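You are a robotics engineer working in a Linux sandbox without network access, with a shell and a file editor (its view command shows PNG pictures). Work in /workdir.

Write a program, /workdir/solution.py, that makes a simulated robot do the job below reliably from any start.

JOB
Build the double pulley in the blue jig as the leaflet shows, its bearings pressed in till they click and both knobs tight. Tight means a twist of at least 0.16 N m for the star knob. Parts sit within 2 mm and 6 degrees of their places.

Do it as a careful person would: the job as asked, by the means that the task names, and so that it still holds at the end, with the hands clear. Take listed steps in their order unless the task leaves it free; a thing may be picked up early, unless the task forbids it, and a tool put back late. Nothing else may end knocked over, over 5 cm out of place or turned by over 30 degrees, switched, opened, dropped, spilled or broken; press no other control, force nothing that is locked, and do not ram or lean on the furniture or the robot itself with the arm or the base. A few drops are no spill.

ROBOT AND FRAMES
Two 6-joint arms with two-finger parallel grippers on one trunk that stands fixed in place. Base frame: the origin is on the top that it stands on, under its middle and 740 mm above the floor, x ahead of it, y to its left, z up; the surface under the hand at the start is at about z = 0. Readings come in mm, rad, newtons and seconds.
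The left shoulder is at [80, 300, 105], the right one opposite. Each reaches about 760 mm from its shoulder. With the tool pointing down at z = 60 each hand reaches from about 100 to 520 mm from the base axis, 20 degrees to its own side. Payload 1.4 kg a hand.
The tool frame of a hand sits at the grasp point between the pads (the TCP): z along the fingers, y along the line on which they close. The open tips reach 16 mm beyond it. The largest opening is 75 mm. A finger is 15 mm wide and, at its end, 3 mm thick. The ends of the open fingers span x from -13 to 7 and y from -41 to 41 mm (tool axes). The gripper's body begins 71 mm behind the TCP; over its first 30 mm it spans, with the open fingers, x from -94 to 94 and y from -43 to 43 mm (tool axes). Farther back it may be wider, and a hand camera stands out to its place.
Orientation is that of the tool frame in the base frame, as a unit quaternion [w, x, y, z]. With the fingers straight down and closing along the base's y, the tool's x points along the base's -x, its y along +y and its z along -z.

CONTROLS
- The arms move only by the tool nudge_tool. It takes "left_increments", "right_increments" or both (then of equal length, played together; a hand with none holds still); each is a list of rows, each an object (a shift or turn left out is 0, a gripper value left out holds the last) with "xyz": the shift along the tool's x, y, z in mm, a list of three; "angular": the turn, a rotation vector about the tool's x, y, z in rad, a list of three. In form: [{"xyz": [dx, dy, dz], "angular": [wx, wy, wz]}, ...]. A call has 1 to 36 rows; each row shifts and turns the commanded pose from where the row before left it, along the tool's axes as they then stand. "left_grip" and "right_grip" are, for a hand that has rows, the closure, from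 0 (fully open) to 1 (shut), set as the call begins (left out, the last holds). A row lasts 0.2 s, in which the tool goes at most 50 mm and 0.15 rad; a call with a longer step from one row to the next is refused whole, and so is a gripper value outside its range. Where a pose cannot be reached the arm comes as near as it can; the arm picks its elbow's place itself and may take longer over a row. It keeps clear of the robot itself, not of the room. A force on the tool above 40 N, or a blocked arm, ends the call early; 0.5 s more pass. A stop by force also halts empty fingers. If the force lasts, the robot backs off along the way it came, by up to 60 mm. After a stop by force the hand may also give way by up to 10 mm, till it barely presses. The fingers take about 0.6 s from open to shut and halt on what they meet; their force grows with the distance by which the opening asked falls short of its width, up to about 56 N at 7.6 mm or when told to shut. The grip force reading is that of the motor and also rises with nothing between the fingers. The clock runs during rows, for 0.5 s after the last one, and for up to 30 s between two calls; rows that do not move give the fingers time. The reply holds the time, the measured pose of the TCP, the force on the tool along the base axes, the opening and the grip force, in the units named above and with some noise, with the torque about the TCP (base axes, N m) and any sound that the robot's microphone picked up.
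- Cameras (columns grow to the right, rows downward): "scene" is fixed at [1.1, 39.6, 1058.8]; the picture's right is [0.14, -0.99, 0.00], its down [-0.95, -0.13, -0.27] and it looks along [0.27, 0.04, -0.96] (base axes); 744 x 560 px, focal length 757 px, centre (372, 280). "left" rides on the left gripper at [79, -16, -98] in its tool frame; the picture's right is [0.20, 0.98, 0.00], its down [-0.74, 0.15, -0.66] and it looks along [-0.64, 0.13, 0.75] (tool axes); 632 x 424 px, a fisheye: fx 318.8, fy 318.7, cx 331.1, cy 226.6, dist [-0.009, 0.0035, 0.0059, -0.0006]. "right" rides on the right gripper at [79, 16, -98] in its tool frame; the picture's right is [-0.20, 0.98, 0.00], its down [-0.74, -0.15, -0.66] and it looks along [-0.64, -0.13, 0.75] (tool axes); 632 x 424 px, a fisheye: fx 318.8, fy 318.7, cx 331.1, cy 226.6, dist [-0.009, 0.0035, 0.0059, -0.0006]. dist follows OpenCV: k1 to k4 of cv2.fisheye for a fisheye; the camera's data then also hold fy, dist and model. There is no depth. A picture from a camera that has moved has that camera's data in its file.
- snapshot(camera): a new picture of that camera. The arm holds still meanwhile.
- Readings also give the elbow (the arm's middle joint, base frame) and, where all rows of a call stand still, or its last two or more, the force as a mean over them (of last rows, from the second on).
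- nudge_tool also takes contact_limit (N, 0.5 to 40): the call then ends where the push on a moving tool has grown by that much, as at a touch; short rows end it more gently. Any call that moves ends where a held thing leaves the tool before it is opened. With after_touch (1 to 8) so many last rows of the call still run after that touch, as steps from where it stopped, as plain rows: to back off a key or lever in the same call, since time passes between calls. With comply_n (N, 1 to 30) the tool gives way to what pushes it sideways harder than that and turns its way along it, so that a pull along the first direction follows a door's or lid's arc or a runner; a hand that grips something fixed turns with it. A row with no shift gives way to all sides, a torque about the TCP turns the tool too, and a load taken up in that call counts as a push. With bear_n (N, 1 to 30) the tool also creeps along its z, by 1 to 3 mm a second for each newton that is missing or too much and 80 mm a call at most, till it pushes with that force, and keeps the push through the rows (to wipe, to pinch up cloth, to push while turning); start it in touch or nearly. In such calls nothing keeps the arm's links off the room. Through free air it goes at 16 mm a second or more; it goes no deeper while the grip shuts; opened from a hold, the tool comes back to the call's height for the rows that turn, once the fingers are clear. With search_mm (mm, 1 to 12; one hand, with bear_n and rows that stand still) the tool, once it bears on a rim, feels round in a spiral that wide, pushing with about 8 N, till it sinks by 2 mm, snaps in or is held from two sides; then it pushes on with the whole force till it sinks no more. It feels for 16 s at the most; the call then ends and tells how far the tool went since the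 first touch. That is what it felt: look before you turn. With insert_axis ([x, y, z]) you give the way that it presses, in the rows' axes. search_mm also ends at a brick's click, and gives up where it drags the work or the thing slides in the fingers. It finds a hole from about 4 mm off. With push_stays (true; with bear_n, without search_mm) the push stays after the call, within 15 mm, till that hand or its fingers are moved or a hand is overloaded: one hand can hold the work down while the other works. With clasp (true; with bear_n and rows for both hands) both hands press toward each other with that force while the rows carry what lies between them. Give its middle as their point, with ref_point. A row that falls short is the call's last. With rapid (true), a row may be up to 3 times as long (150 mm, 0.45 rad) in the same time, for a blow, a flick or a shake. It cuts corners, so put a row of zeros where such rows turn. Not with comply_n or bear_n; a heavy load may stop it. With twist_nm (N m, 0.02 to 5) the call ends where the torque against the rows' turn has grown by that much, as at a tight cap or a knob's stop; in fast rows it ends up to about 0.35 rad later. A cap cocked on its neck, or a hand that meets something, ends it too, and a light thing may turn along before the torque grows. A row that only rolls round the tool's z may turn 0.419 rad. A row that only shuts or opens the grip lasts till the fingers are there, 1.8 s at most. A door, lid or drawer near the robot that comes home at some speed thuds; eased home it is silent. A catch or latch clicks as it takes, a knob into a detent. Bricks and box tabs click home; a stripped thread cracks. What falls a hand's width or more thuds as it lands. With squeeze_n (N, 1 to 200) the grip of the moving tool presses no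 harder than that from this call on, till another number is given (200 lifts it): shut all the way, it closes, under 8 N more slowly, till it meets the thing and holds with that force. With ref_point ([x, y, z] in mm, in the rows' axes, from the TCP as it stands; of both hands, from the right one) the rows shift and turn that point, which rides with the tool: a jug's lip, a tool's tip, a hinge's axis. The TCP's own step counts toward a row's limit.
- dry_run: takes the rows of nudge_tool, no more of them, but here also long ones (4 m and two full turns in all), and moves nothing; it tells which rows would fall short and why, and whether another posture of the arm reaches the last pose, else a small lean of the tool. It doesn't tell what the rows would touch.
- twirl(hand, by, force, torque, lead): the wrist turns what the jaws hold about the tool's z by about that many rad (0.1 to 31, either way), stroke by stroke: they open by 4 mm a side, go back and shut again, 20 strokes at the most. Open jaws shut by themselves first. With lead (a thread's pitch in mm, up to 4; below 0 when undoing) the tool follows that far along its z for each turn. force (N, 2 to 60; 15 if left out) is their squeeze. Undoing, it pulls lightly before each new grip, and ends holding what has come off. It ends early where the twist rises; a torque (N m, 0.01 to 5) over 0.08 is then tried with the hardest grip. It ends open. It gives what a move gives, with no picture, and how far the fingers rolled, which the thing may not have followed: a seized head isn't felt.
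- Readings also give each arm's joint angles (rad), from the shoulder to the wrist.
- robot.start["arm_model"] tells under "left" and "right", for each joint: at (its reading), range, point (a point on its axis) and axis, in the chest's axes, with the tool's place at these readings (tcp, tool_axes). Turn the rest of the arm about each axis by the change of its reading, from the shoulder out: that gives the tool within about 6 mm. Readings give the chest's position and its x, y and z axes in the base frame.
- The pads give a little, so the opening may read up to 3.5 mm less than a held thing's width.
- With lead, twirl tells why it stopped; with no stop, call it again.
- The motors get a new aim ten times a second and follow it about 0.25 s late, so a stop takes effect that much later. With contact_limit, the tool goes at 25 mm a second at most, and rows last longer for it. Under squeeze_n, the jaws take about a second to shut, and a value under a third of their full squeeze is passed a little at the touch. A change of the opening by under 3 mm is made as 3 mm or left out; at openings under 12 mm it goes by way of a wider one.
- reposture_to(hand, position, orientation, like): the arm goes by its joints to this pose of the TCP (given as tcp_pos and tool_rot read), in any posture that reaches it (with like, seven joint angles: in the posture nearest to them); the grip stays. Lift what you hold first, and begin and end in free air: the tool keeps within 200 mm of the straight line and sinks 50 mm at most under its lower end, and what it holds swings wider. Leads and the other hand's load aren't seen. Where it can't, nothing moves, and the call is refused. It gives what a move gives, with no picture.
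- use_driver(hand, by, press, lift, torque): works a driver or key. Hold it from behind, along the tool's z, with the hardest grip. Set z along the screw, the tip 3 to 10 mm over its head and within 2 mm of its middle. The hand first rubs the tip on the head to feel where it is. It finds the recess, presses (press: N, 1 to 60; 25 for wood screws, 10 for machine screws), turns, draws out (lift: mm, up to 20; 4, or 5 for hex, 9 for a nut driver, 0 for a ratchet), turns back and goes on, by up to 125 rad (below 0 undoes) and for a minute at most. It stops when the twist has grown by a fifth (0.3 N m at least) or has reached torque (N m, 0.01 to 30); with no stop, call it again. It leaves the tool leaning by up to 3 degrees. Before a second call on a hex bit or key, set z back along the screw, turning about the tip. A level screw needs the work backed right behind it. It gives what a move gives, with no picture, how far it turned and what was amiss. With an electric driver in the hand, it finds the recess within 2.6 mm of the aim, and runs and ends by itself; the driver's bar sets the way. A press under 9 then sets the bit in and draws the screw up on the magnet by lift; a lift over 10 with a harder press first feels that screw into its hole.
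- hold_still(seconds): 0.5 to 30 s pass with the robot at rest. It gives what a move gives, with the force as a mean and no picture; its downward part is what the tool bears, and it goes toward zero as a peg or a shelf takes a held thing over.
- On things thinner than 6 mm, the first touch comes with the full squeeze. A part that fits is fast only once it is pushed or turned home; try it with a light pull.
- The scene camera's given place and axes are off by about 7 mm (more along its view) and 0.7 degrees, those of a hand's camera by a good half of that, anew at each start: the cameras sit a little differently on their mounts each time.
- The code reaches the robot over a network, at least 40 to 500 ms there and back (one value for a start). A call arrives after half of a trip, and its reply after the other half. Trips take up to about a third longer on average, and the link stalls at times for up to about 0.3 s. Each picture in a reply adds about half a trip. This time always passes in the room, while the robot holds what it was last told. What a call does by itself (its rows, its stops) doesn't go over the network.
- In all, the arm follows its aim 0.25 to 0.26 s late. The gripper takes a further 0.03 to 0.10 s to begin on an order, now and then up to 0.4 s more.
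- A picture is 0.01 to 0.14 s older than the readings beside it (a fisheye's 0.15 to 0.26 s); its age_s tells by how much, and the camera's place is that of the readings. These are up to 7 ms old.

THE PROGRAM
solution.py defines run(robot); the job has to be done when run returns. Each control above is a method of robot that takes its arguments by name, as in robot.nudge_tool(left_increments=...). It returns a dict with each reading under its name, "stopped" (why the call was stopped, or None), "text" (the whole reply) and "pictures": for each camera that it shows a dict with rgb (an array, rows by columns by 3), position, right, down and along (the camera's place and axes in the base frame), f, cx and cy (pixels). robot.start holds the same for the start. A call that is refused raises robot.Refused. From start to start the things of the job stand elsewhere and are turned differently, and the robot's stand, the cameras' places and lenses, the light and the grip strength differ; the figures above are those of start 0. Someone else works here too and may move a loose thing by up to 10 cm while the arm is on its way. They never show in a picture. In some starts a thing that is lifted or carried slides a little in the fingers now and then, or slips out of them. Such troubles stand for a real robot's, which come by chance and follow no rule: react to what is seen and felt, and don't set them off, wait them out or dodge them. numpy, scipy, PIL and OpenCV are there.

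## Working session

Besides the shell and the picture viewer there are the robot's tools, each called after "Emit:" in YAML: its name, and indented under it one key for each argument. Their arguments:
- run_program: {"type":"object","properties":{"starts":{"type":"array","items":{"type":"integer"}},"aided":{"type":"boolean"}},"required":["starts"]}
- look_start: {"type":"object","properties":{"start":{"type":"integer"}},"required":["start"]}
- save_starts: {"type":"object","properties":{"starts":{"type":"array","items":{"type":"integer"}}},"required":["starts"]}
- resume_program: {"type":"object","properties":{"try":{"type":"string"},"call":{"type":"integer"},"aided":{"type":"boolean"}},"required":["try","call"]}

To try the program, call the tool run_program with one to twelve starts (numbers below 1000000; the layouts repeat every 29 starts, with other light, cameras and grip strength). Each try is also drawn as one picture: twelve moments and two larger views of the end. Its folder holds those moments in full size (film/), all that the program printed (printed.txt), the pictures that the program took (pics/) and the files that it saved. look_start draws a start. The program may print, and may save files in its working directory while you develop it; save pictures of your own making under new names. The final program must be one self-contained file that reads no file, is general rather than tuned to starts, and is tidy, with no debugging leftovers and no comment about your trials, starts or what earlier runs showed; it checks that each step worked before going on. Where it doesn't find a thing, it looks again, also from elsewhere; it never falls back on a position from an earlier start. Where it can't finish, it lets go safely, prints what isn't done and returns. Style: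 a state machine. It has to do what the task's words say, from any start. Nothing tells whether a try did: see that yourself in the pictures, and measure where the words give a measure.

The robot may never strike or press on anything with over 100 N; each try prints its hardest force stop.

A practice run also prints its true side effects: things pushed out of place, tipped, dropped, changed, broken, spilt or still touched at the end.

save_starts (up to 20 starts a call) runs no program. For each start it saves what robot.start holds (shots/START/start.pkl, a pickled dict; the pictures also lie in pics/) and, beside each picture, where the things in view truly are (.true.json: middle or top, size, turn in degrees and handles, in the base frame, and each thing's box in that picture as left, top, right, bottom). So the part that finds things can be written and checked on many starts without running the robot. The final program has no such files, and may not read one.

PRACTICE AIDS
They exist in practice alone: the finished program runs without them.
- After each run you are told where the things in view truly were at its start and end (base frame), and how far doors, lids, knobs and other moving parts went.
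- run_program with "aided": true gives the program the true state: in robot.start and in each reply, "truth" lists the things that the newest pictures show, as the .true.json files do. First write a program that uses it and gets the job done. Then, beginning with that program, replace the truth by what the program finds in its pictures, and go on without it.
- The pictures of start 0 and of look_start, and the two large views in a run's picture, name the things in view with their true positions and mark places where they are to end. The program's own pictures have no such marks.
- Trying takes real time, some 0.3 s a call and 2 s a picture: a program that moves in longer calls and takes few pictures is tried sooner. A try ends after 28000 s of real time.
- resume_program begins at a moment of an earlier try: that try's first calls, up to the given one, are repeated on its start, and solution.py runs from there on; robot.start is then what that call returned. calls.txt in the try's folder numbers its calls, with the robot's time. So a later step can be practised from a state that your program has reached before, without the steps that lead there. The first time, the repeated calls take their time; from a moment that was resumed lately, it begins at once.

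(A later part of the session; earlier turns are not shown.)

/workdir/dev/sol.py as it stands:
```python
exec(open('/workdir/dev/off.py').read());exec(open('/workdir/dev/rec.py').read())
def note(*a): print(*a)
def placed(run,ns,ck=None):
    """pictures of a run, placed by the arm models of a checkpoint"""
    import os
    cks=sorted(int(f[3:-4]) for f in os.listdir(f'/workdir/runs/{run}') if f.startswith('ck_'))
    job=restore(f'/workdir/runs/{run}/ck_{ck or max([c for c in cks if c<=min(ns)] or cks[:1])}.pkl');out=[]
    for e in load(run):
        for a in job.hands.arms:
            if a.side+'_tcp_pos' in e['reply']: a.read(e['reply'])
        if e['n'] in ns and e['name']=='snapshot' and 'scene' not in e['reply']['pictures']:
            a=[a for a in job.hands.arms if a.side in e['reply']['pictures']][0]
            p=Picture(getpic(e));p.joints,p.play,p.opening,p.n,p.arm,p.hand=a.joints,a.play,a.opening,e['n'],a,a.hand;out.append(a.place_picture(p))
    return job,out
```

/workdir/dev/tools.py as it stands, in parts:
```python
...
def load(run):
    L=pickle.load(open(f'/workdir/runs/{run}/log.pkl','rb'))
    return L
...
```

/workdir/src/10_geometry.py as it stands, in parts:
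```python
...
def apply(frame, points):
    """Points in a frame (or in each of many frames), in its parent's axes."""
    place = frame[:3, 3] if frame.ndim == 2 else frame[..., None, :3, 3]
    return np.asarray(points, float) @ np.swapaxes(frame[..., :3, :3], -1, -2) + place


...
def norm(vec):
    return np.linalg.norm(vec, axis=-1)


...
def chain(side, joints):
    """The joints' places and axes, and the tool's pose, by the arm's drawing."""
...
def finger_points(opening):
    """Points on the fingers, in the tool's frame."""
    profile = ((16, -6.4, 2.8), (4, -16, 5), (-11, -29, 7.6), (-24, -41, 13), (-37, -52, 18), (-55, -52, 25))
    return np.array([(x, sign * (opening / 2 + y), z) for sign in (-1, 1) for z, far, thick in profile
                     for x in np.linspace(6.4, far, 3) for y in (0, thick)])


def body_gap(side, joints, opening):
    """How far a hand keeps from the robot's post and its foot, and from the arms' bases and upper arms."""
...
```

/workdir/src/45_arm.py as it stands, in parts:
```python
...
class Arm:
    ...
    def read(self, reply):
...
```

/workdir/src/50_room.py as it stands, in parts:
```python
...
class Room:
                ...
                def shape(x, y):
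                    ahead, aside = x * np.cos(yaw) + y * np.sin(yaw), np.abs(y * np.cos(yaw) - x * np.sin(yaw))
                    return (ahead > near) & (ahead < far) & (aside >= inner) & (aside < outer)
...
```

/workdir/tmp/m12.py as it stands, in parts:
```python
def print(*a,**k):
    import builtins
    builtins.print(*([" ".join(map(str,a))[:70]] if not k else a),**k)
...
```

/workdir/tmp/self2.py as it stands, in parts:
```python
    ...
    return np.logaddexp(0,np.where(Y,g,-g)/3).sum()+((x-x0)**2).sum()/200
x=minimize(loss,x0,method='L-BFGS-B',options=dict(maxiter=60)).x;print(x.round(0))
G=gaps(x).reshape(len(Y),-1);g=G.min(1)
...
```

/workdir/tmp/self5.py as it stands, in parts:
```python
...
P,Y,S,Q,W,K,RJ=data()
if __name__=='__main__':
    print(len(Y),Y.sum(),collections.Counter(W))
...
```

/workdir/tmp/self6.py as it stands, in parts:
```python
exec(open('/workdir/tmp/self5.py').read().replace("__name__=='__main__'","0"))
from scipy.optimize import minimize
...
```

```bash
cd /workdir; cat > tmp/self7.py <<'EOF'
exec(open('/workdir/tmp/self5.py').read().replace("__name__=='__main__'","0"))
B=np.array(['body' in w for w in W]);g=body_gap('left',Q,75.)
pl,ax,tool=chain('left',Q)
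def post(p): return norm(p[...,:2]+[5,0])-22
d=post(pl[:,4]);i=np.flatnonzero((Y==0)&(d<25));print(len(i),np.bincount(K[i]))
for k in i[::max(1,len(i)//15)]: print(K[k],P[k,:3,3].round(0),pl[k,4].round(0),Q[k].round(2),g[k].round(0))
d=np.min([post(pl[:,2]*(1-t)+t*pl[:,3]) for t in np.linspace(0,1,11)],0);i=np.flatnonzero((Y==0)&(d<10));print(len(i),np.bincount(K[i]))
for k in i[::max(1,len(i)//15)]: print(K[k],P[k,:3,3].round(0),pl[k,2].round(0),pl[k,3].round(0),Q[k].round(2),g[k].round(0),d[k].round(0))
EOF
python3 tmp/self7.py
```

```text
81 [ 0  0  0  0  0  0 10  0  1  3  3  5  3  2  3  2  2  1  2  2  5  5  3  3  4  2  2  1  0  1  1  2  2  4  4  3]
6 [ 73.  29. 155.] [ 34.  10. 321.] [-1.66  0.08  0.06 -0.14 -0.   -1.03] -32.0
6 [ 72.  22. 155.] [ 30.  10. 321.] [-1.67  0.08  0.05 -0.13 -0.   -1.18] -35.0
10 [131. -56. 169.] [  2. -45. 282.] [-1.74  0.31 -0.07 -0.19  0.6  -1.48] -12.0
26 [112. -26. 100.] [ 38.  -8. 254.] [-1.64  0.14  0.25 -0.43  0.2  -1.74] -13.0
24 [125. -12. 120.] [ 24.  15. 256.] [-1.7   0.05  0.34 -0.45  0.4  -1.71] -25.0
13 [143.  53. 113.] [ 28.  -9. 225.] [-1.67  0.28  0.22 -0.13  0.49 -0.88] -22.0
24 [ 78. -25. 123.] [ 36. -12. 290.] [-1.65  0.15  0.1  -0.25 -0.   -1.79] -29.0
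18 [127. -46. 100.] [ 30.  -5. 236.] [-1.67  0.12  0.35 -0.6   0.38 -1.9 ] -21.0
33 [ -5. -85. 100.] [ 10. -29. 262.] [-1.72  0.09  0.33 -1.02 -0.07 -0.1 ] -29.0
11 [114. -73. 100.] [ 14. -40. 236.] [-1.71  0.27  0.17 -0.52  0.39 -1.77] -13.0
11 [143. -78. 100.] [ 26. -20. 212.] [-1.68  0.17  0.39 -0.8   0.56 -2.  ] -20.0
34 [108.   8. 100.] [ 33.  -8. 254.] [-1.66  0.17  0.22 -0.33  0.19 -1.27] -18.0
20 [ 55. -20. 104.] [ 36.  -5. 274.] [-1.65  0.07  0.26 -0.56  0.33  0.93] -30.0
35 [ 70. -12. 100.] [ 14. -25. 262.] [-1.71  0.29  0.05 -0.09  0.55  2.01] -27.0
35 [ 66. -34. 100.] [ 28.  10. 262.] [-1.68 -0.03  0.43 -0.83  0.43  0.72] -24.0
22 [120.  69. 125.] [ 33.  11. 261.] [-1.66  0.15  0.22 -0.11  0.31 -0.85] -17.0
24 [170.   9.  43.] [ 40.   3. 156.] [-1.64  0.26  0.53 -0.71  0.6  -1.43] -12.0
325 [ 0  0  0  0  0  0  1  0  6 10 11 12 14 14 16 14 15 15 14 16 17 15 16 12 12  9  7  8  9  9 11  9  8  8  8  9]
6 [81. 95. 85.] [ 52. 254. 368.] [ 13.  13. 302.] [-1.73  0.1   0.4  -0.26  0.18 -0.59] -20.0 0.0
18 [  77. -120.   66.] [ 24. 135. 323.] [ -28. -107.  276.] [-1.78  0.6  -0.17 -0.4   0.4  -1.5 ] 9.0 -12.0
14 [   7. -150.   94.] [ 37. 102. 299.] [   8. -145.  339.] [-1.69  0.74 -0.66 -0.28 -0.   -0.01] 5.0 8.0
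19 [  18. -114.   67.] [ 25. 133. 322.] [ -26. -114.  307.] [-1.78  0.61 -0.31 -0.3  -0.   -1.37] 22.0 -11.0
16 [131.  59. 107.] [ 47. 209. 359.] [ 12. -30. 288.] [-1.71  0.28  0.25 -0.14  0.47 -0.84] -36.0 -0.0
13 [  52. -127.   70.] [ 39. 127. 319.] [   8. -123.  310.] [-1.69  0.62 -0.35 -0.28 -0.   -1.53] 22.0 7.0
12 [112. -77. 100.] [ 47. 206. 358.] [ 12. -39. 310.] [-1.71  0.29  0.15 -0.51  0.39 -1.77] -10.0 3.0
33 [  65. -171.  100.] [ 19. 111. 304.] [ -35. -135.  310.] [-1.79  0.71 -0.5  -0.26  0.4  -1.69] 24.0 -10.0
26 [ 109. -192.   97.] [ 30. 114. 309.] [ -10. -133.  283.] [-1.73  0.69 -0.35 -0.49  0.58 -1.83] 10.0 -4.0
14 [  61. -162.  100.] [ 32. 124. 316.] [  -7. -125.  328.] [-1.73  0.64 -0.45 -0.25  0.19 -1.87] 24.0 -5.0
27 [  27. -107.   40.] [ 29. 135. 324.] [ -17. -109.  281.] [-1.76  0.59 -0.18 -0.41 -0.   -1.33] 6.0 -9.0
29 [119. -81. 100.] [ 48. 200. 356.] [ 18. -46. 310.] [-1.69  0.31  0.11 -0.49  0.39 -1.75] -1.0 7.0
18 [  80. -132.   56.] [ 39. 138. 326.] [   7. -109.  285.] [-1.7   0.58 -0.17 -0.44  0.2  -1.72] 15.0 5.0
20 [  80. -136.   66.] [ 35. 107. 303.] [   4. -144.  294.] [-1.7   0.72 -0.45 -0.24  0.2  -1.37] 11.0 7.0
24 [112.  66. 121.] [ 52. 235. 365.] [ 22. -13. 329.] [-1.69  0.17  0.21 -0.12  0.3  -0.82] -26.0 8.0
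17 [  30. -119.  100.] [ 30. 134. 323.] [ -14. -114.  340.] [-1.75  0.6  -0.43 -0.17 -0.   -1.52] 30.0 -6.0
```

```bash
cd /workdir; ls runs/041_start315/film runs/040_start321/film
```

```text
runs/040_start321/film:
00_0s.png
01_52s.png
02_137s.png
03_217s.png
04_335s.png
05_617s.png
06_672s.png
07_734s.png
08_753s.png
09_771s.png
10_799s.png
11_812s.png

runs/041_start315/film:
00_0s.png
01_14s.png
02_20s.png
03_33s.png
04_45s.png
05_52s.png
06_66s.png
07_83s.png
08_94s.png
09_112s.png
10_119s.png
11_131s.png
```

```bash
cd /workdir; cat > tmp/self8.py <<'EOF'
exec(open('/workdir/tmp/self5.py').read().replace("__name__=='__main__'","0"))
from scipy.optimize import minimize
B=np.array(['body' in w for w in W])
pl,ax,tool=chain('left',Q)
near=(norm(pl[:,4,:2])<190)|(norm(tool[:,:2,3])<150)|(norm((pl[:,2]+pl[:,3])[:,:2]/2)<120)
sel=((B&(S<14))|((Y==0)&(np.random.default_rng(0).random(len(Y))<.5)))&near&(np.abs(tool[:,1,3])<150)
pl,ax,tool,y,Qs,Ps=pl[sel],ax[sel],tool[sel],B[sel],Q[sel],P[sel];print(len(y),y.sum())
slides=[(x,s*(37.5+17),-67,12) for x in(-8,-83) for s in(-1,1)]
balls=np.vstack([np.pad(finger_points(75)[1::2],((0,0),(0,1))),slides,(84,-18,-118,16),(-44,0,-75,50),(0,0,-117,34),(-44,0,-166,35)])
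C=apply(tool,balls[:,:3]);R=balls[:,3]
def beyond(*e):
    e=np.stack(e,-1);return norm(np.maximum(e,0))+np.minimum(e.max(-1),0)
def gaps(x):
    ex=np.stack([pl[:,4]+x[6]*ax[:,4],pl[:,3],.75*pl[:,3]+.25*pl[:,2],.5*pl[:,3]+.5*pl[:,2],.25*pl[:,3]+.75*pl[:,2]],1)
    c=np.concatenate([C,ex],1);r=np.r_[R[:-3],x[12:15],x[7],x[8],x[9],x[9],x[9]]
    post=np.hypot(c[...,0]-x[0]-x[2]*c[...,2]/100,c[...,1]-x[1]-x[3]*c[...,2]/100)-x[4]
    foot=beyond(np.hypot(c[...,0]-x[10],c[...,1]-x[11])-x[5],c[...,2]-x[15])
    return np.concatenate([post-r,foot-r],1)
x0=np.array([0,0,-10,10,22,47,35,25,35,30,0,0,50,34,35,76.])
def loss(x):
    g=gaps(x);g=-1.5*np.log(np.exp(-np.clip(g,-100,200)/1.5).sum(1))
    return np.log1p(np.logaddexp(0,np.where(y,g,-g)/2.5)*np.where(y,1,1)).sum()+((x-x0)**2).sum()/1000
x=minimize(loss,x0,method='L-BFGS-B',options=dict(maxiter=50)).x;print(x.round(1))
g=gaps(x).min(1);g0=body_gap('left',Qs,75.)
for th in(-10,-5,0,3,6,10,15,25): print(th,'missed',((g>th)&y).sum(),'false',((g<th)&~y).sum(),'| old',((g0>th)&y).sum(),((g0<th)&~y).sum())
for k in np.flatnonzero((g>8)&y)[:20]: print(Ps[k,:3,3].round(0),pl[k,4].round(0),Qs[k].round(2),g[k].round(0),g0[k].round(0))
EOF
python3 tmp/self8.py; python3 - <<'EOF'
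import pickle,glob,numpy as np
for f in sorted(glob.glob('/workdir/shots/*/start.pkl'))[:30]:
    s=pickle.load(open(f,'rb'));print(f.split('/')[-2],np.round(s['pictures']['scene']['position']).astype(int),end='; ')
EOF
```

```text
14629 989
[ 43.2  -0.5 -37.    0.   17.4  51.8  69.2  31.8  35.2  20.4  -2.5   0.6  51.   25.   32.9  54.7]
-10 missed 977 false 3 | old 704 495
-5 missed 847 false 21 | old 468 822
0 missed 422 false 167 | old 203 1407
3 missed 225 false 411 | old 111 1851
6 missed 147 false 762 | old 52 2380
10 missed 105 false 1288 | old 20 3244
15 missed 98 false 2072 | old 6 4332
25 missed 89 false 3740 | old 3 6479
[ 93. 100.  43.] [ 89. 124. 213.] [-1.41 -0.45  0.94 -0.89  0.    0.01] 38.0 0.0
[107. 141.  15.] [ 98. 136. 187.] [-1.34 -0.35  0.96 -0.67 -0.19 -1.31] 49.0 -5.0
[  66. -147.   15.] [  78. -126.  185.] [-1.53  0.56 -0.02 -0.88 -0.21 -0.54] 46.0 -3.0
[ 44. 145.  42.] [ 61.  71. 197.] [-1.57 -0.03  0.68 -0.45 -0.04  0.21] 12.0 4.0
[119. 145.  15.] [124. 101. 181.] [-1.26 -0.14  0.84 -0.7   0.   -0.19] 39.0 -1.0
[120.  69.  40.] [ 77.  76. 206.] [-1.5  -0.12  0.71 -0.59  0.   -1.8 ] 10.0 11.0
[ 43.  59. 100.] [114.  32. 254.] [-1.37  0.05  0.35 -0.29 -0.17  1.  ] 9.0 7.0
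[ 177. -146.   15.] [ 102. -160.  169.] [-1.48  0.83 -0.43 -0.38  0.2  -1.47] 71.0 -7.0
[  51. -136.   15.] [  92. -119.  181.] [-1.5   0.63 -0.14 -0.49 -0.    1.89] 36.0 1.0
[  81. -102.   15.] [ 128. -162.  169.] [-1.42  0.91 -0.57 -0.16 -0.1   0.51] 45.0 -7.0
[143. 132.  15.] [145. 122. 187.] [-1.12 -0.26  0.91 -0.84 -0.05 -0.26] 67.0 -2.0
[ 71. 149.  60.] [111. 130. 226.] [-1.28 -0.34  0.8  -0.45 -0.    0.83] 70.0 0.0
[102.  70.  15.] [113. 127. 177.] [-1.27 -0.41  1.09 -1.22 -0.27 -0.42] 27.0 -2.0
[162. -45.  15.] [142. -32. 185.] [-1.33  0.27  0.4  -0.97  0.26  0.69] 9.0 -0.0
[  38. -141.   15.] [ 74. -96. 177.] [-1.53  0.44  0.22 -1.13 -0.38 -0.63] 23.0 2.0
[  20. -140.   40.] [  64. -140.  206.] [-1.56  0.7  -0.35 -0.35 -0.    1.56] 41.0 5.0
[  45. -140.   44.] [  89. -140.  210.] [-1.5   0.7  -0.37 -0.33 -0.    1.5 ] 49.0 5.0
[  70. -140.   40.] [ 114. -140.  206.] [-1.45  0.71 -0.37 -0.34 -0.    1.45] 60.0 5.0
[  95. -140.   16.] [ 139. -140.  182.] [-1.39  0.74 -0.33 -0.41 -0.    1.39] 70.0 -5.0
[ 20. 140.  36.] [ 64. 140. 202.] [-1.55 -0.39  0.93 -0.53 -0.    1.55] 38.0 1.0
0 [   1   40 1059]; 1 [-212 -673 1084]; 10 [ -64  114 1388]; 11 [-137  238 1410]; 12 [ -70  182 1096]; 13 [  -4  154 1092]; 14 [  66   18 1088]; 15 [-113  -30 1420]; 16 [-150  145 1063]; 17 [-396 -717  950]; 18 [  29   60 1108]; 19 [-31  49 993]; 2 [-630  -36 1502]; 20 [-102  103 1032]; 21 [-193 -419  884]; 22 [-107   -8 1406]; 23 [-195 -505  720]; 24 [-220  -25 1392]; 25 [-146  162 1016]; 26 [-187 -100 1370]; 27 [-247  104 1368]; 28 [-154  131 1403]; 29 [  52   74 1073]; 3 [  33  130 1084]; 30 [  40  -75 1026]; 31 [-395   59  665]; 32 [   2  190 1061]; 33 [  37   -8 1115]; 34 [-143  283 1467]; 35 [  54   85 1067]; 
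```

View /workdir/runs/040_start321/film/05_617s.png

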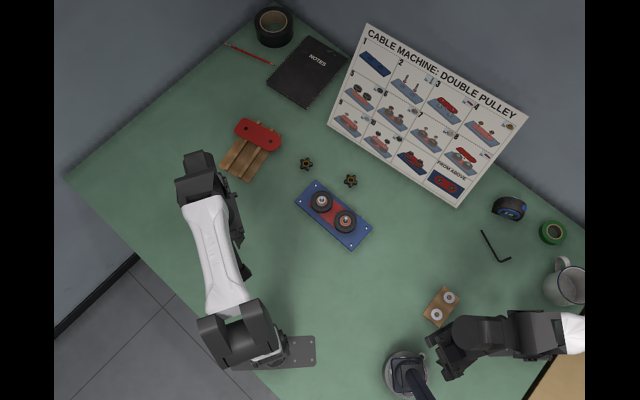

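```bash
cd /workdir; cat > tmp/self9.py <<'EOF'
exec(open('/workdir/tmp/self5.py').read().replace("__name__=='__main__'","0"))
from scipy.optimize import minimize
import collections
B=np.array(['body' in w for w in W]);g0=body_gap('left',Q,75.)
pl,ax,tool=chain('left',Q)
sel=(B&(S<14))|((Y==0)&(np.random.default_rng(0).random(len(Y))<np.where((g0<25)|(norm(pl[:,4,:2])<150),.25,.01)))
pl,ax,tool,y,Qs,Ps,g0=pl[sel],ax[sel],tool[sel],B[sel],Q[sel],P[sel],g0[sel];print(len(y),y.sum())
F=apply(tool,finger_points(75)[1::2])
def beyond(*e):
    e=np.stack(e,-1);return norm(np.maximum(e,0))+np.minimum(e.max(-1),0)
par=dict(px=40,ps=35,pr=18,fx=0,fr=50,fz=58,bx=64,bw=34,bl=110,bz=59,sx=58,sr=45,sz=127,orr=50,ur=48,
  wa=69,wc=0,wr=32,tr=35,forr=22,s1=-8,s2=-83,sy=17,szz=-67,slr=12,cx=84,cy=-18,cz=-118,cr=16,gx=-44,gz=-75,gr=50,hx=0,hz=-117,hr=34,kr=35,kx=10,kz=60,knr=15)
names=list(par);x0=np.array(list(par.values()),float)
def parts(p):
    balls=np.array([(x,s*(37.5+p.sy),p.szz,p.slr) for x in(p.s1,p.s2) for s in(-1,1)]+[(p.cx,p.cy,p.cz,p.cr),(p.gx,0,p.gz,p.gr),(p.hx,0,p.hz,p.hr),(-44,0,-166,p.kr)])
    ex=np.stack([pl[:,4]+p.wa*ax[:,4]+p.wc*np.cross(ax[:,4],ax[:,3]),pl[:,3],.75*pl[:,3]+.25*pl[:,2],.5*pl[:,3]+.5*pl[:,2]],1)
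    return np.concatenate([F,apply(tool,balls[:,:3]),ex],1),np.r_[np.zeros(F.shape[1]),balls[:,3],p.wr,p.tr,p.forr,p.forr]
def dist(p,c,a,u):
    x,yy,z=c[...,0],np.abs(c[...,1]),c[...,2]
    sh=np.clip(((c-a)*u).sum(-1)/264**2,0,1)
    return np.stack([np.hypot(x-p.px+p.ps*np.maximum(z,p.kz)/100,yy)-p.pr,beyond(np.hypot(x-p.fx,yy)-p.fr,z-p.fz),beyond(np.abs(x-p.bx)-p.bw,np.abs(yy-300)-p.bl,z-p.bz),
      beyond(np.hypot(x-p.sx,yy-300)-p.sr,z-p.sz),norm(c[...,:2]-[60,-300])-p.orr,norm(c-a-sh[...,None]*u)-p.ur],1)
def gaps(x):
    p=SimpleNamespace(**dict(zip(names,x)));c,r=parts(p);return dist(p,c,pl[:,1:2],pl[:,2:3]-pl[:,1:2])-r
x=x0.copy();I=np.arange(len(y))[:,None]
for it in range(4):
    idx=np.argsort(gaps(x).min(1),1)[:,:4]
    def loss(x):
        p=SimpleNamespace(**dict(zip(names,x)));c,r=parts(p);g=(dist(p,c[I,idx],pl[:,1:2],pl[:,2:3]-pl[:,1:2])-r[idx][:,None]).reshape(len(y),-1)
        g=-1.*np.log(np.exp(-np.clip(g,-100,200)/1.).sum(1))
        return (np.log1p(np.logaddexp(0,np.where(y,g,-g)/2.5))*np.where(y,1,2)).sum()+((x-x0)**2).sum()/300
    x=minimize(loss,x,method='L-BFGS-B',options=dict(maxiter=22)).x
    G=gaps(x);g=G.min((1,2));print([(th,int(((g>th)&y).sum()),int(((g<th)&~y).sum())) for th in(-10,-5,0,3,6,10,15,25)],flush=True)
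print({k:round(v) for k,v in zip(names,x)})
print('old',[(th,int(((g0>th)&y).sum()),int(((g0<th)&~y).sum())) for th in(-10,-5,0,3,6,10,15,25)])
print(collections.Counter(divmod(int(i),G.shape[2]) for i in G.reshape(len(y),-1).argmin(1)[y]).most_common(25))
for k in np.flatnonzero((g>8)&y)[:25]: print(Ps[k,:3,3].round(0),pl[k,4].round(0),Qs[k].round(2),g[k].round(0),g0[k].round(0),divmod(int(G[k].argmin()),G.shape[2]))
EOF
timeout 560 python3 tmp/self9.py
```

```text
10192 2204
[(-10, 2159, 1), (-5, 1811, 20), (0, 833, 183), (3, 336, 509), (6, 101, 1010), (10, 17, 1733), (15, 0, 2695), (25, 0, 4647)]
[(-10, 2165, 1), (-5, 1842, 19), (0, 842, 169), (3, 351, 480), (6, 114, 991), (10, 18, 1707), (15, 1, 2677), (25, 0, 4626)]
[(-10, 2164, 1), (-5, 1841, 20), (0, 841, 164), (3, 345, 482), (6, 110, 996), (10, 18, 1706), (15, 1, 2676), (25, 0, 4628)]
[(-10, 2163, 1), (-5, 1843, 20), (0, 842, 165), (3, 347, 483), (6, 111, 998), (10, 19, 1708), (15, 1, 2677), (25, 0, 4626)]
{'px': 49, 'ps': 41, 'pr': 18, 'fx': -1, 'fr': 50, 'fz': 54, 'bx': 58, 'bw': 38, 'bl': 101, 'bz': 59, 'sx': 58, 'sr': 40, 'sz': 133, 'orr': 16, 'ur': 46, 'wa': 72, 'wc': -6, 'wr': 29, 'tr': 35, 'forr': 8, 's1': -6, 's2': -79, 'sy': 13, 'szz': -64, 'slr': 17, 'cx': 84, 'cy': -18, 'cz': -120, 'cr': 15, 'gx': -53, 'gz': -86, 'gr': 44, 'hx': -7, 'hz': -117, 'hr': 21, 'kr': 33, 'kx': 10, 'kz': 67, 'knr': 15}
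old [(-10, 1833, 252), (-5, 1206, 484), (0, 367, 1040), (3, 146, 1539), (6, 56, 2128), (10, 21, 2963), (15, 6, 3983), (25, 3, 6090)]
[((5, 40), 309), ((0, 38), 153), ((0, 40), 140), ((5, 37), 101), ((5, 36), 70), ((0, 41), 59), ((0, 39), 59), ((2, 0), 57), ((2, 18), 50), ((1, 38), 47), ((1, 12), 41), ((5, 39), 40), ((0, 44), 34), ((2, 39), 33), ((2, 38), 32), ((2, 12), 31), ((0, 36), 30), ((5, 38), 29), ((2, 30), 24), ((1, 18), 23), ((2, 11), 23), ((2, 36), 23), ((1, 0), 20), ((5, 9), 18), ((1, 8), 16)]
[ 44. 145.  42.] [ 61.  71. 197.] [-1.57 -0.03  0.68 -0.45 -0.04  0.21] 11.0 4.0 (0, 38)
[  51. -136.   15.] [  92. -119.  181.] [-1.5   0.63 -0.14 -0.49 -0.    1.89] 10.0 1.0 (2, 12)
[ 55.  33. 160.] [ 98.  43. 326.] [-1.42 -0.04  0.16 -0.12 -0.    1.64] 9.0 -20.0 (0, 40)
[ 71. 149.  60.] [111. 130. 226.] [-1.28 -0.34  0.8  -0.45 -0.    0.83] 9.0 0.0 (2, 21)
[  38. -141.   15.] [ 74. -96. 177.] [-1.53  0.44  0.22 -1.13 -0.38 -0.63] 10.0 2.0 (2, 29)
[166. 377.  40.] [155. 355. 210.] [ 0.53 -0.79  1.07 -0.63  0.21  0.53] 11.0 3.0 (5, 40)
[  20. -140.   40.] [  64. -140.  206.] [-1.56  0.7  -0.35 -0.35 -0.    1.56] 10.0 5.0 (2, 10)
[  45. -140.   44.] [  89. -140.  210.] [-1.5   0.7  -0.37 -0.33 -0.    1.5 ] 12.0 5.0 (2, 9)
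[  70. -140.   40.] [ 114. -140.  206.] [-1.45  0.71 -0.37 -0.34 -0.    1.45] 10.0 5.0 (2, 9)
[ 20. 140.  36.] [ 64. 140. 202.] [-1.55 -0.39  0.93 -0.53 -0.    1.55] 8.0 1.0 (2, 28)
[ 45. 140.  40.] [ 89. 140. 206.] [-1.39 -0.39  0.91 -0.52 -0.    1.39] 10.0 5.0 (2, 27)
[ 70. 140.  40.] [114. 140. 206.] [-1.25 -0.36  0.89 -0.53 -0.    1.25] 10.0 5.0 (2, 27)
[89. 92. 15.] [ 67.  54. 181.] [-1.54  0.01  0.7  -0.71 -0.   -0.55] 8.0 -9.0 (0, 41)
[106. 422.  70.] [110. 365. 232.] [ 0.91 -0.98  1.04 -0.53  0.38  0.63] 9.0 1.0 (5, 40)
[  52. -145.   61.] [ 127. -138.  215.] [-1.42  0.71 -0.41 -0.29 -0.2   1.52] 11.0 2.0 (2, 3)
[122. -71.  15.] [  13. -142.  127.] [-1.68  0.93 -0.42 -0.1   0.45 -0.79] 9.0 3.0 (2, 44)
[ 65. 146.  57.] [ 41. 147. 227.] [-1.7  -0.44  0.85 -0.37  0.4   1.66] 9.0 1.0 (2, 24)
[ 132. -198.   15.] [ 148. -180.  185.] [-1.39  0.85 -0.53 -0.58 -0.32 -0.88] 14.0 -0.0 (2, 11)
[  61. -148.   72.] [  20. -166.  238.] [-1.66  0.85 -0.73 -0.11 -0.   -1.07] 10.0 2.0 (2, 23)
[171. 319.  15.] [179. 326. 187.] [ 0.21 -0.64  1.11 -0.65  0.09  0.47] 10.0 -4.0 (5, 40)
[  89. -173.   40.] [  90. -116.  203.] [-1.5   0.45  0.1  -1.16 -0.05 -0.07] 11.0 2.0 (2, 5)
[140. -27.  15.] [150. -28. 187.] [-1.3   0.31  0.32 -0.71  0.18  1.13] 8.0 9.0 (0, 40)
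[ 95. 216.  70.] [204. 144. 182.] [-0.83  0.05  0.7  -0.17 -0.14  0.2 ] 9.0 1.0 (2, 0)
[  61. -144.   45.] [  71. -144.  217.] [-1.55  0.71 -0.41 -0.32  0.2   1.48] 9.0 1.0 (2, 8)
[ 182. -166.   54.] [  61. -116.  166.] [-1.57  0.57  0.04 -0.86  0.55 -2.03] 8.0 3.0 (2, 39)
```

```bash
cd /workdir; python3 - <<'EOF'
import cv2,numpy as np
ims=[cv2.imread(f'/workdir/runs/040_start321/pics/{n}_right.png') for n in (446,448,459,464,466,472,475,477,483,486,488,494)]
ims=[cv2.putText(cv2.resize(i,None,fx=.66,fy=.66,interpolation=cv2.INTER_AREA),str(n),(3,14),0,.5,(255,255,255)) for i,n in zip(ims,(446,448,459,464,466,472,475,477,483,486,488,494))]
cv2.imwrite('/workdir/tmp/a.png',np.vstack([np.hstack(ims[k:k+3]) for k in range(0,12,3)]))
EOF
```

```text
(no output)
```

View /workdir/tmp/a.png

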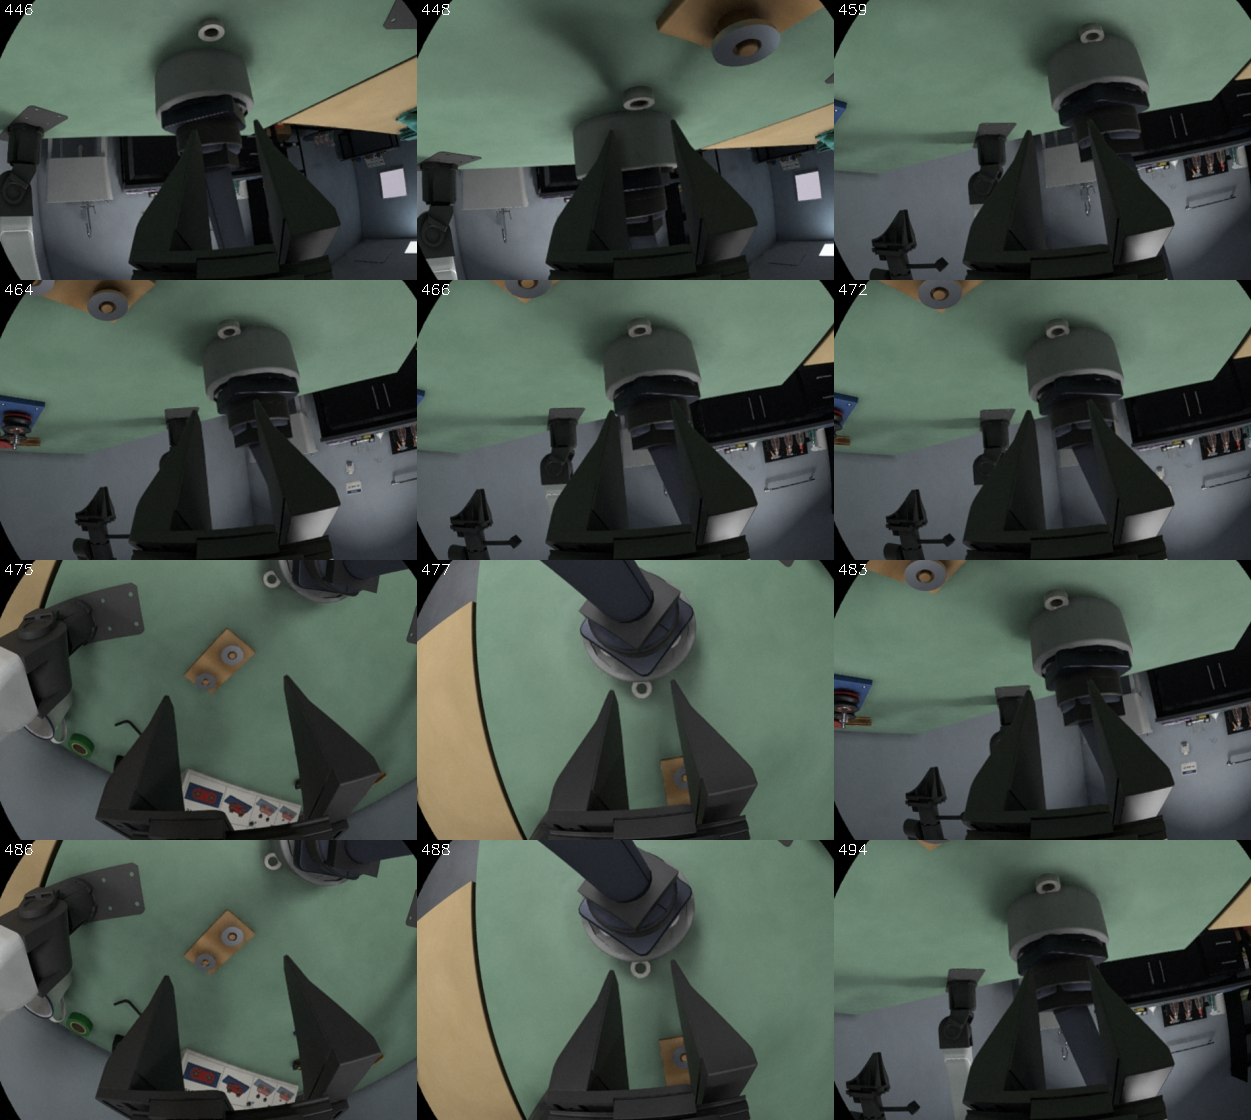

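```bash
cd /workdir; sed -n 1,110p src/35_parts.py; grep -n "^[A-Z]* = \|^[A-Z, ]* = " src/35_parts.py src/25_fingers.py; tail -60 src/35_parts.py
```

```text
# ----------------------------------------------------------------------------
# The parts. A part's frame lies in the middle of its underside, z up.
# ----------------------------------------------------------------------------

class Kind:
    """A kind of part: its measures, how it shows on a map of the table, and its edges."""

    name = ''
    radius = height = 0.0
    rests_at = off_centre = 0.0
    core_radius = 12.0
    period = None
    least_score = 0.25
    least_share = 0.55
    press_opening = press_level = 0.0
    grip_turn = 6
    material, pieces, rims = '', (), ()
    tilt = 0.0

    @property
    def part(self):
        return self

    def score(self, plan):
        """For each cell, how much the map looks like this part standing there."""
        raise NotImplementedError

    def outline(self, eye):
        """The part's edges as seen from a point in its frame."""
        raise NotImplementedError

    def any_outline(self, eye):
        """The edges that show from any side: those of the part's pieces, and the rims on the face toward the eye."""
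        outline = silhouette(self.pieces, eye)
        for radius, level, *sides in self.rims:
            if (eye[2] - level) * np.sign(level - 1) > 0.45 * norm(eye):
                shaded = sides[1:] == ['darker', True]
                outline.circle(radius, level, *sides, keep=averted(eye, 0.3) if shaded else None, count=60 if shaded else 24)
        return outline

    def underside(self):
        return ring(self.radius, 0.0, 8)

    def core(self):
        """Points along the part's axis."""
        return np.linspace(0, self.height, 7)[:, None] * UP

    def guesses(self, plan, most=4):
        return [(score, flat_pose(*place, 0.0, self.rests_at))
                for score, place, _ in plan.peaks(self.score(plan), self.least_score, 1.5 * self.radius, most)]

    def fit(self, picture, part, spread, reaches, pivot=None):
        """The part in a picture, if it may be off its pose by spread: shifts and turns in the pivot's axes."""
        pivot, spread = part if pivot is None else pivot, np.array(spread, float)
        before, after = inverse(picture.pose) @ pivot, inverse(pivot) @ part
        free = np.eye(6)[(spread > 0) & ((np.arange(6) < 5) | (self.period is not None))]
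        outline = self.outline(inverse(before @ after)[:3, 3])
        return Fit(picture, outline, lambda x: before @ small_pose(x @ free) @ after, free @ spread, reaches, 1.5)

    def settle(self, picture, guess, reaches, level_spread=0.5):
        """The best fit of a part that lies about at a guessed pose, whichever way it is turned."""
        turns = np.arange(-1, 2) * self.period / 3 if self.period is not None and self.period < np.pi else [0.0]
        fits = [self.fit(picture, guess @ flat_pose(0, 0, turn), (5, 5, level_spread, 0, 0, 0.5), reaches) for turn in turns]
        return max(fits, key=lambda fit: fit.merit)

    def grip(self, yaw, pitch):
        """The hand's poses in the part's frame when it grips the part."""
        rot, slope, rise = tool_rot(yaw, pitch), np.abs(np.tan(pitch)) + 1e-6, self.touch_level - self.tip_level
        ahead = np.where(pitch >= 0, rise * slope - np.minimum(0.5 * rise * (slope + 1 / slope), PAD_HALF),
                         np.minimum(0.35 * rise / slope, PAD_HALF)) - self.off_centre
        lowest_corner = np.stack([ahead * np.cos(yaw), ahead * np.sin(yaw), self.tip_level + 0 * ahead], -1)
        return pose(lowest_corner - np.where(pitch >= 0, PAD_HALF, -PAD_HALF)[..., None] * rot[..., 0] - TIP * rot[..., 2], rot)


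def facing(eye, least):
    """Chooses the outward directions that point toward an eye by more than least."""
    return lambda out: out[:, :2] @ eye[:2] > least * norm(eye[:2])


def averted(eye, least):
    return facing(-eye, least)


class Bolt(Kind):
    name, radius, height, period = 'axle bolt', 10.0, 51.0, np.pi / 3
    tip_level, touch_level, width, gape = 17.0, 24.0, 10.0, 30.0
    least_score, least_share = 0.25, 0.6
    pieces = (rod(4.9, 6.2, 51, 16), 'any', 'lighter'), (rod(9.8, 0, 6.2, 6), 'any', 'lighter')
    material = 'steel glare'

    def score(self, plan):
        head = ramp(plan.ring('steel', 6.4, 5, 8.5), 0.15, 0.7) * plan.ring('table', 3, 14, 19, 0.6)
        return head * plan.ring('grey black', 45, 0, 4) * (1 - 0.7 * plan.ring('grey black', 47, 10.5, 13.5))

    def outline(self, eye):
        outline = Outline()
        for outward in HEX_FLATS:
            if outward @ eye > -0.85 * norm(eye[:2]) or norm(eye[:2]) < 0.05 * eye[2]:
                middle, along = 8.5 * outward + 6.2 * UP, 3.4 * np.cross(UP, outward)
                outline.line(middle - along, middle + along, outward, 'steel', 'other', 5)
        across = np.cross(UP, eye) / norm(eye[:2])
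        for outward in (across, -across):
            outline.line(4.9 * outward + 38 * UP, 4.9 * outward + 49 * UP, outward, 'grey black', 'other', 6)
        return outline.circle(4.4, 50.8, 'grey black', 'other', keep=averted(eye, 0.4), count=20)


class Plate(Kind):
    name, radius, height, rests_at, period = 'side plate', 67.0, 3.0, 16.0, 2 * np.pi
    tip_level, touch_level, width, gape = -2.0, 1.5, 55.6, 72.0
    least_score, press_opening, press_level, grip_turn = 0.5, 6.0, 3.0, 180
src/35_parts.py:399:GROUND = 'table wood jig paint'
src/35_parts.py:400:BOLT, PLATE, BUSH, WHEEL, BEARING, SPACER, WASHER, KNOB = KINDS = (
src/35_parts.py:402:POSTURES = {
src/25_fingers.py:6:TIP = 16.0
src/25_fingers.py:8:FINGER = {'tip': (6.4, -0.1, 16), 'tip back': (6.4, 2.8, 16), 'far tip': (-6.4, -0.1, 15.5), 'knee': (6.4, 7.6, -11),
        sight = (eye - fit.pose[:3, 3]) / (eye[2] - fit.pose[2, 3])
        levels = {ground + plate * (PLATE.height + under) for under in (0, PLATE.rests_at)}
        fits = [self.place_by_areas(picture, shifted(fit.pose, (level - fit.pose[2, 3]) * sight), 4.5) for level in levels]
        return max(fits, key=lambda fit: fit.merit)

    def place_by_areas(self, picture, guess, reach):
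        """Its flanks mirror the ground, so its bright ridge, its head and the ground around it are fitted, not edges."""
        colours, view, edge = Colours(picture.rgb(0.7)), picture.open_view(), self.edge(picture, guess)
        x, y, yaw = mesh(*[np.arange(-reach, reach + 0.1, 1.5)] * 2, np.arange(-0.25, 0.26, 0.05))
        poses = guess @ pose(np.stack([x, y, 0 * x], -1), spin(2, yaw))

        def mean(image, points):
            pixels = picture.project(apply(poses, points))
            return picture.sample((image * view).astype(np.float32), pixels).sum(-1) / max(len(points), 1)

        around = Colours(picture.sample(picture.rgb(), picture.project(apply(guess, edge.points + 9 * edge.outward))))
        usual = {name: np.average(around.value, weights=around[name] + 1e-6) + 1e-3 for name in GROUND.split()}
        plain = np.max([colours[name] * ramp(colours.value / value, 0.72, 0.92) for name, value in usual.items()], 0)
        ridge = apply(self.lie, np.linspace(2, 49, 24)[:, None] * UP) + 3.5 * UP
        head = (edge.points - 1.5 * edge.outward)[apply(inverse(self.lie), edge.points)[:, 2] < 6.3]
        scores = (mean(colours[BOLT.material], ridge) * ramp(mean(colours[GROUND], edge.points + 4 * edge.outward), 0.5, 0.85)
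                  * (0.3 + 0.7 * mean(1 - plain, head)) * (0.5 + 0.5 * mean(plain, edge.points + 2.5 * edge.outward)))
        best = poses[scores.argmax()]
        return SimpleNamespace(pose=best, local=inverse(picture.pose) @ best, share=1.2 * scores.max(), merit=0.6 * scores.max())


GROUND = 'table wood jig paint'
BOLT, PLATE, BUSH, WHEEL, BEARING, SPACER, WASHER, KNOB = KINDS = (
    Bolt(), Plate(), Bush(), Wheel(), Bearing(), Spacer(), Washer(), Knob())
POSTURES = {
    BOLT: (BOLT, LyingBolt(BOLT, 1.65, (0, 0, 38), 10, 0.06)),
    PLATE: (Fallen(PLATE),),
    BUSH: (Fallen(BUSH), Fallen(BUSH, np.pi, (0, 0, 1), 26, 1.15), Fallen(BUSH, np.pi / 2, (0, 0, 1), 26, 0.6)),
    WHEEL: (Fallen(WHEEL), Fallen(WHEEL, np.pi, (0, 0, 6), 58, 1.15), Fallen(WHEEL, np.pi / 2, (0, 0, 8), 58, 0.6)),
    BEARING: (FallenBearing(BEARING), FallenBearing(BEARING, np.pi / 2, (0, 0, 5), 29, 0.6)),
    SPACER: (Fallen(SPACER), Fallen(SPACER, np.pi / 2, (0, 0, 4), 20, 0.6)),
    WASHER: (Fallen(WASHER),),
    KNOB: (Fallen(KNOB), Fallen(KNOB, np.pi, (0, 0, 12), 35, 1.6), Fallen(KNOB, 1.06, (-4.5, 0, 14), 35, 0.2),
           Fallen(KNOB, np.pi / 2, (-4.5, 0, 14), 35, 0.2), Fallen(KNOB, -np.pi / 2, (-4.5, 0, 14), 35, 0.2))}


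def in_line(eye, core, other, within):
    """Whether an eye has the middle of one part's core in line with another's core."""
    sight = core.mean(0) - eye
    return norm(np.cross(other - eye, sight / norm(sight))).min() < within


def find_parts(picture, kinds, middle, reach):
    """The parts that a picture shows within reach of a point: their kinds, scores and fits."""
    plan, fits, found = Plan(picture, middle[:2] - reach, middle[:2] + reach, 2.0), [], []
    for kind in kinds:
        reaches = (16, 8, 4, 2) if kind.part is PLATE else (5, 2) if kind in KINDS else (10, 5, 2)
        fits += [(kind, score, kind.settle(picture, guess, reaches)) for score, guess in kind.guesses(plan)]
    for kind, score, fit in sorted(fits, key=lambda entry: -entry[2].merit):
        eye, core = picture.pose[:3, 3], apply(fit.pose, kind.core())
        if fit.share >= kind.least_share and not any(
                in_line(eye, core, apply(known.pose, other.core()), max(14, kind.part.radius / 2))
                for other, _, known in found if other.part is kind.part):
            found.append((kind, score, fit))
    return found
```

```bash
cd /workdir; awk '{printf "%s:%s%s ", $1,$2,substr($4,1,1)}' runs/040_start321/calls.txt | cut -d' ' -f470-530; cat > solution.py <<'EOF'
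def run(robot):
    print(robot.start['text'][:1500])
EOF
```

```text
470:689.3s 471:694.7n 472:695.0s 473:699.9n 474:700.1s 475:702.2n 476:703.2n 477:704.3n 478:706.1n 479:711.0n 480:715.8n 481:716.1s 482:716.7s 483:719.0n 484:719.9n 485:720.9n 486:721.2s 487:723.3n 488:724.2n 489:725.3n 490:725.5s 491:727.5n 492:728.4n 493:729.4n 494:729.6s 495:731.7n 496:732.6n 497:733.6n 498:733.8s 499:736.4n 500:737.5n 501:738.4n 502:738.7s 503:741.3n 504:742.3n 505:743.2n 506:743.5s 507:746.0n 508:747.0n 509:747.9n 510:748.1s 511:750.7n 512:751.6n 513:752.6n 514:752.9s 515:755.4n 516:756.3n 517:757.3n 518:757.5s 519:760.0n 520:761.0n 521:761.9n 522:762.1s 523:764.6n 524:765.6n 525:766.5n 526:766.8s 527:769.3n 528:770.2n 529:771.2n 530:771.5s
```

Emit:
resume_program:
  try: "040_start321"
  call: 487

```text
start 321: the program ran to its end; ended at 723 s after 0 calls; force stops 0; side effects: none; picture: runs/042_start321/film.png
truly, at the start (base frame, mm): side plate middle [550.0, 380.0, 18.0], turned -123.0 degrees; side plate middle [626.0, 331.0, 18.0], turned -123.0 degrees; axle bolt middle [654.0, 243.0, 26.0], turned 13.0 degrees; flanged bush middle [702.0, 450.0, 5.0], turned -138.0 degrees; pulley wheel middle [241.0, 178.0, 8.0], turned 21.0 degrees; spacer middle [503.0, 134.0, 4.0], turned 52.0 degrees; washer middle [126.0, -91.0, 17.0], turned -133.0 degrees; axle bolt middle [399.0, 459.0, 26.0], turned -154.0 degrees; flanged bush middle [414.0, 298.0, 5.0], turned -27.0 degrees; pulley wheel middle [250.0, -16.0, 8.0], turned -107.0 degrees; spacer middle [69.0, -36.0, 4.0], turned 35.0 degrees; washer middle [164.0, -127.0, 17.0], turned -133.0 degrees; ball bearing middle [354.0, -20.0, 5.0], turned 173.0 degrees; star knob middle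 [534.0, 203.0, 11.0], turned -22.0 degrees; ball bearing middle [50.0, 100.0, 5.0], turned -180.0 degrees; star knob middle [481.0, 87.0, 11.0], turned 27.0 degrees
truly, at the end (base frame, mm): side plate middle [391.0, 139.0, 18.0], turned -135.0 degrees; side plate middle [626.0, 331.0, 18.0], turned -123.0 degrees; axle bolt middle [363.0, 111.0, 36.0], turned -14.0 degrees; flanged bush middle [363.0, 111.0, 24.0], turned -139.0 degrees; pulley wheel middle [363.0, 111.0, 30.0], turned 43.0 degrees; spacer middle [419.0, 167.0, 43.0], turned 51.0 degrees; washer middle [126.0, -91.0, 17.0], turned -133.0 degrees; axle bolt middle [419.0, 167.0, 36.0], turned -135.0 degrees; flanged bush middle [419.0, 167.0, 24.0], turned -11.0 degrees; pulley wheel middle [419.0, 167.0, 30.0], turned -95.0 degrees; washer middle [164.0, -127.0, 17.0], turned -133.0 degrees; ball bearing middle [419.0, 167.0, 34.0], turned 172.0 degrees; star knob middle [534.0, 203.0, 11.0], turned -22.0 degrees; ball bearing middle [363.0, 111.0, 34.0], turned -175.0 degrees; star knob middle [481.0, 87.0, 11.0], turned 27.0 degrees; enamel mug middle [186.0, -405.0, 40.0], turned 5.0 degrees
t: 723.3
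left_tcp_pos: [17.3, -86.3, 103.8]
left_tool_rot: [0.041, 0.381, 0.923, -0.03]
left_wrist_force: [-0.7, -3.5, 1.5]
left_ft_torque: [0.0, -0.01, 0.04]
left_gripper_width: 75.0
left_gripper_force: 0.1
left_joint angles: [1.621, 0.494, 0.0, 1.279, 1.285, 1.627, 0.836]
left_elbow: [53.0, 155.1, 337.9]
left hand out of reach, approached as far as the arm can: row 1 (row 1: the arm would meet the robot's body; short by 6.0 mm and 0.052 rad)
right_tcp_pos: [228.7, -352.8, 160.9]
right_tool_rot: [0.009, 0.144, 0.99, -0.006]
right_wrist_force: [-1.6, 0.3, -1.2]
right_ft_torque: [0.01, -0.02, -0.02]
right_gripper_width: 48.1
right_gripper_force: 0.1
right_joint angles: [-0.293, -0.202, 0.0, 1.861, 1.464, 1.581, -0.005]
right_elbow: [28.0, -290.0, 363.9]
left joints allow a turn about the tool's z of: [0.0, -1.222]
chest position: [-0.1, -0.1, 105.1]
chest axes: [[1.0, 0.0, 0.0], [0.0, 1.0, 0.0], [0.0, 0.0, 1.0]]
stops so far: 1
```

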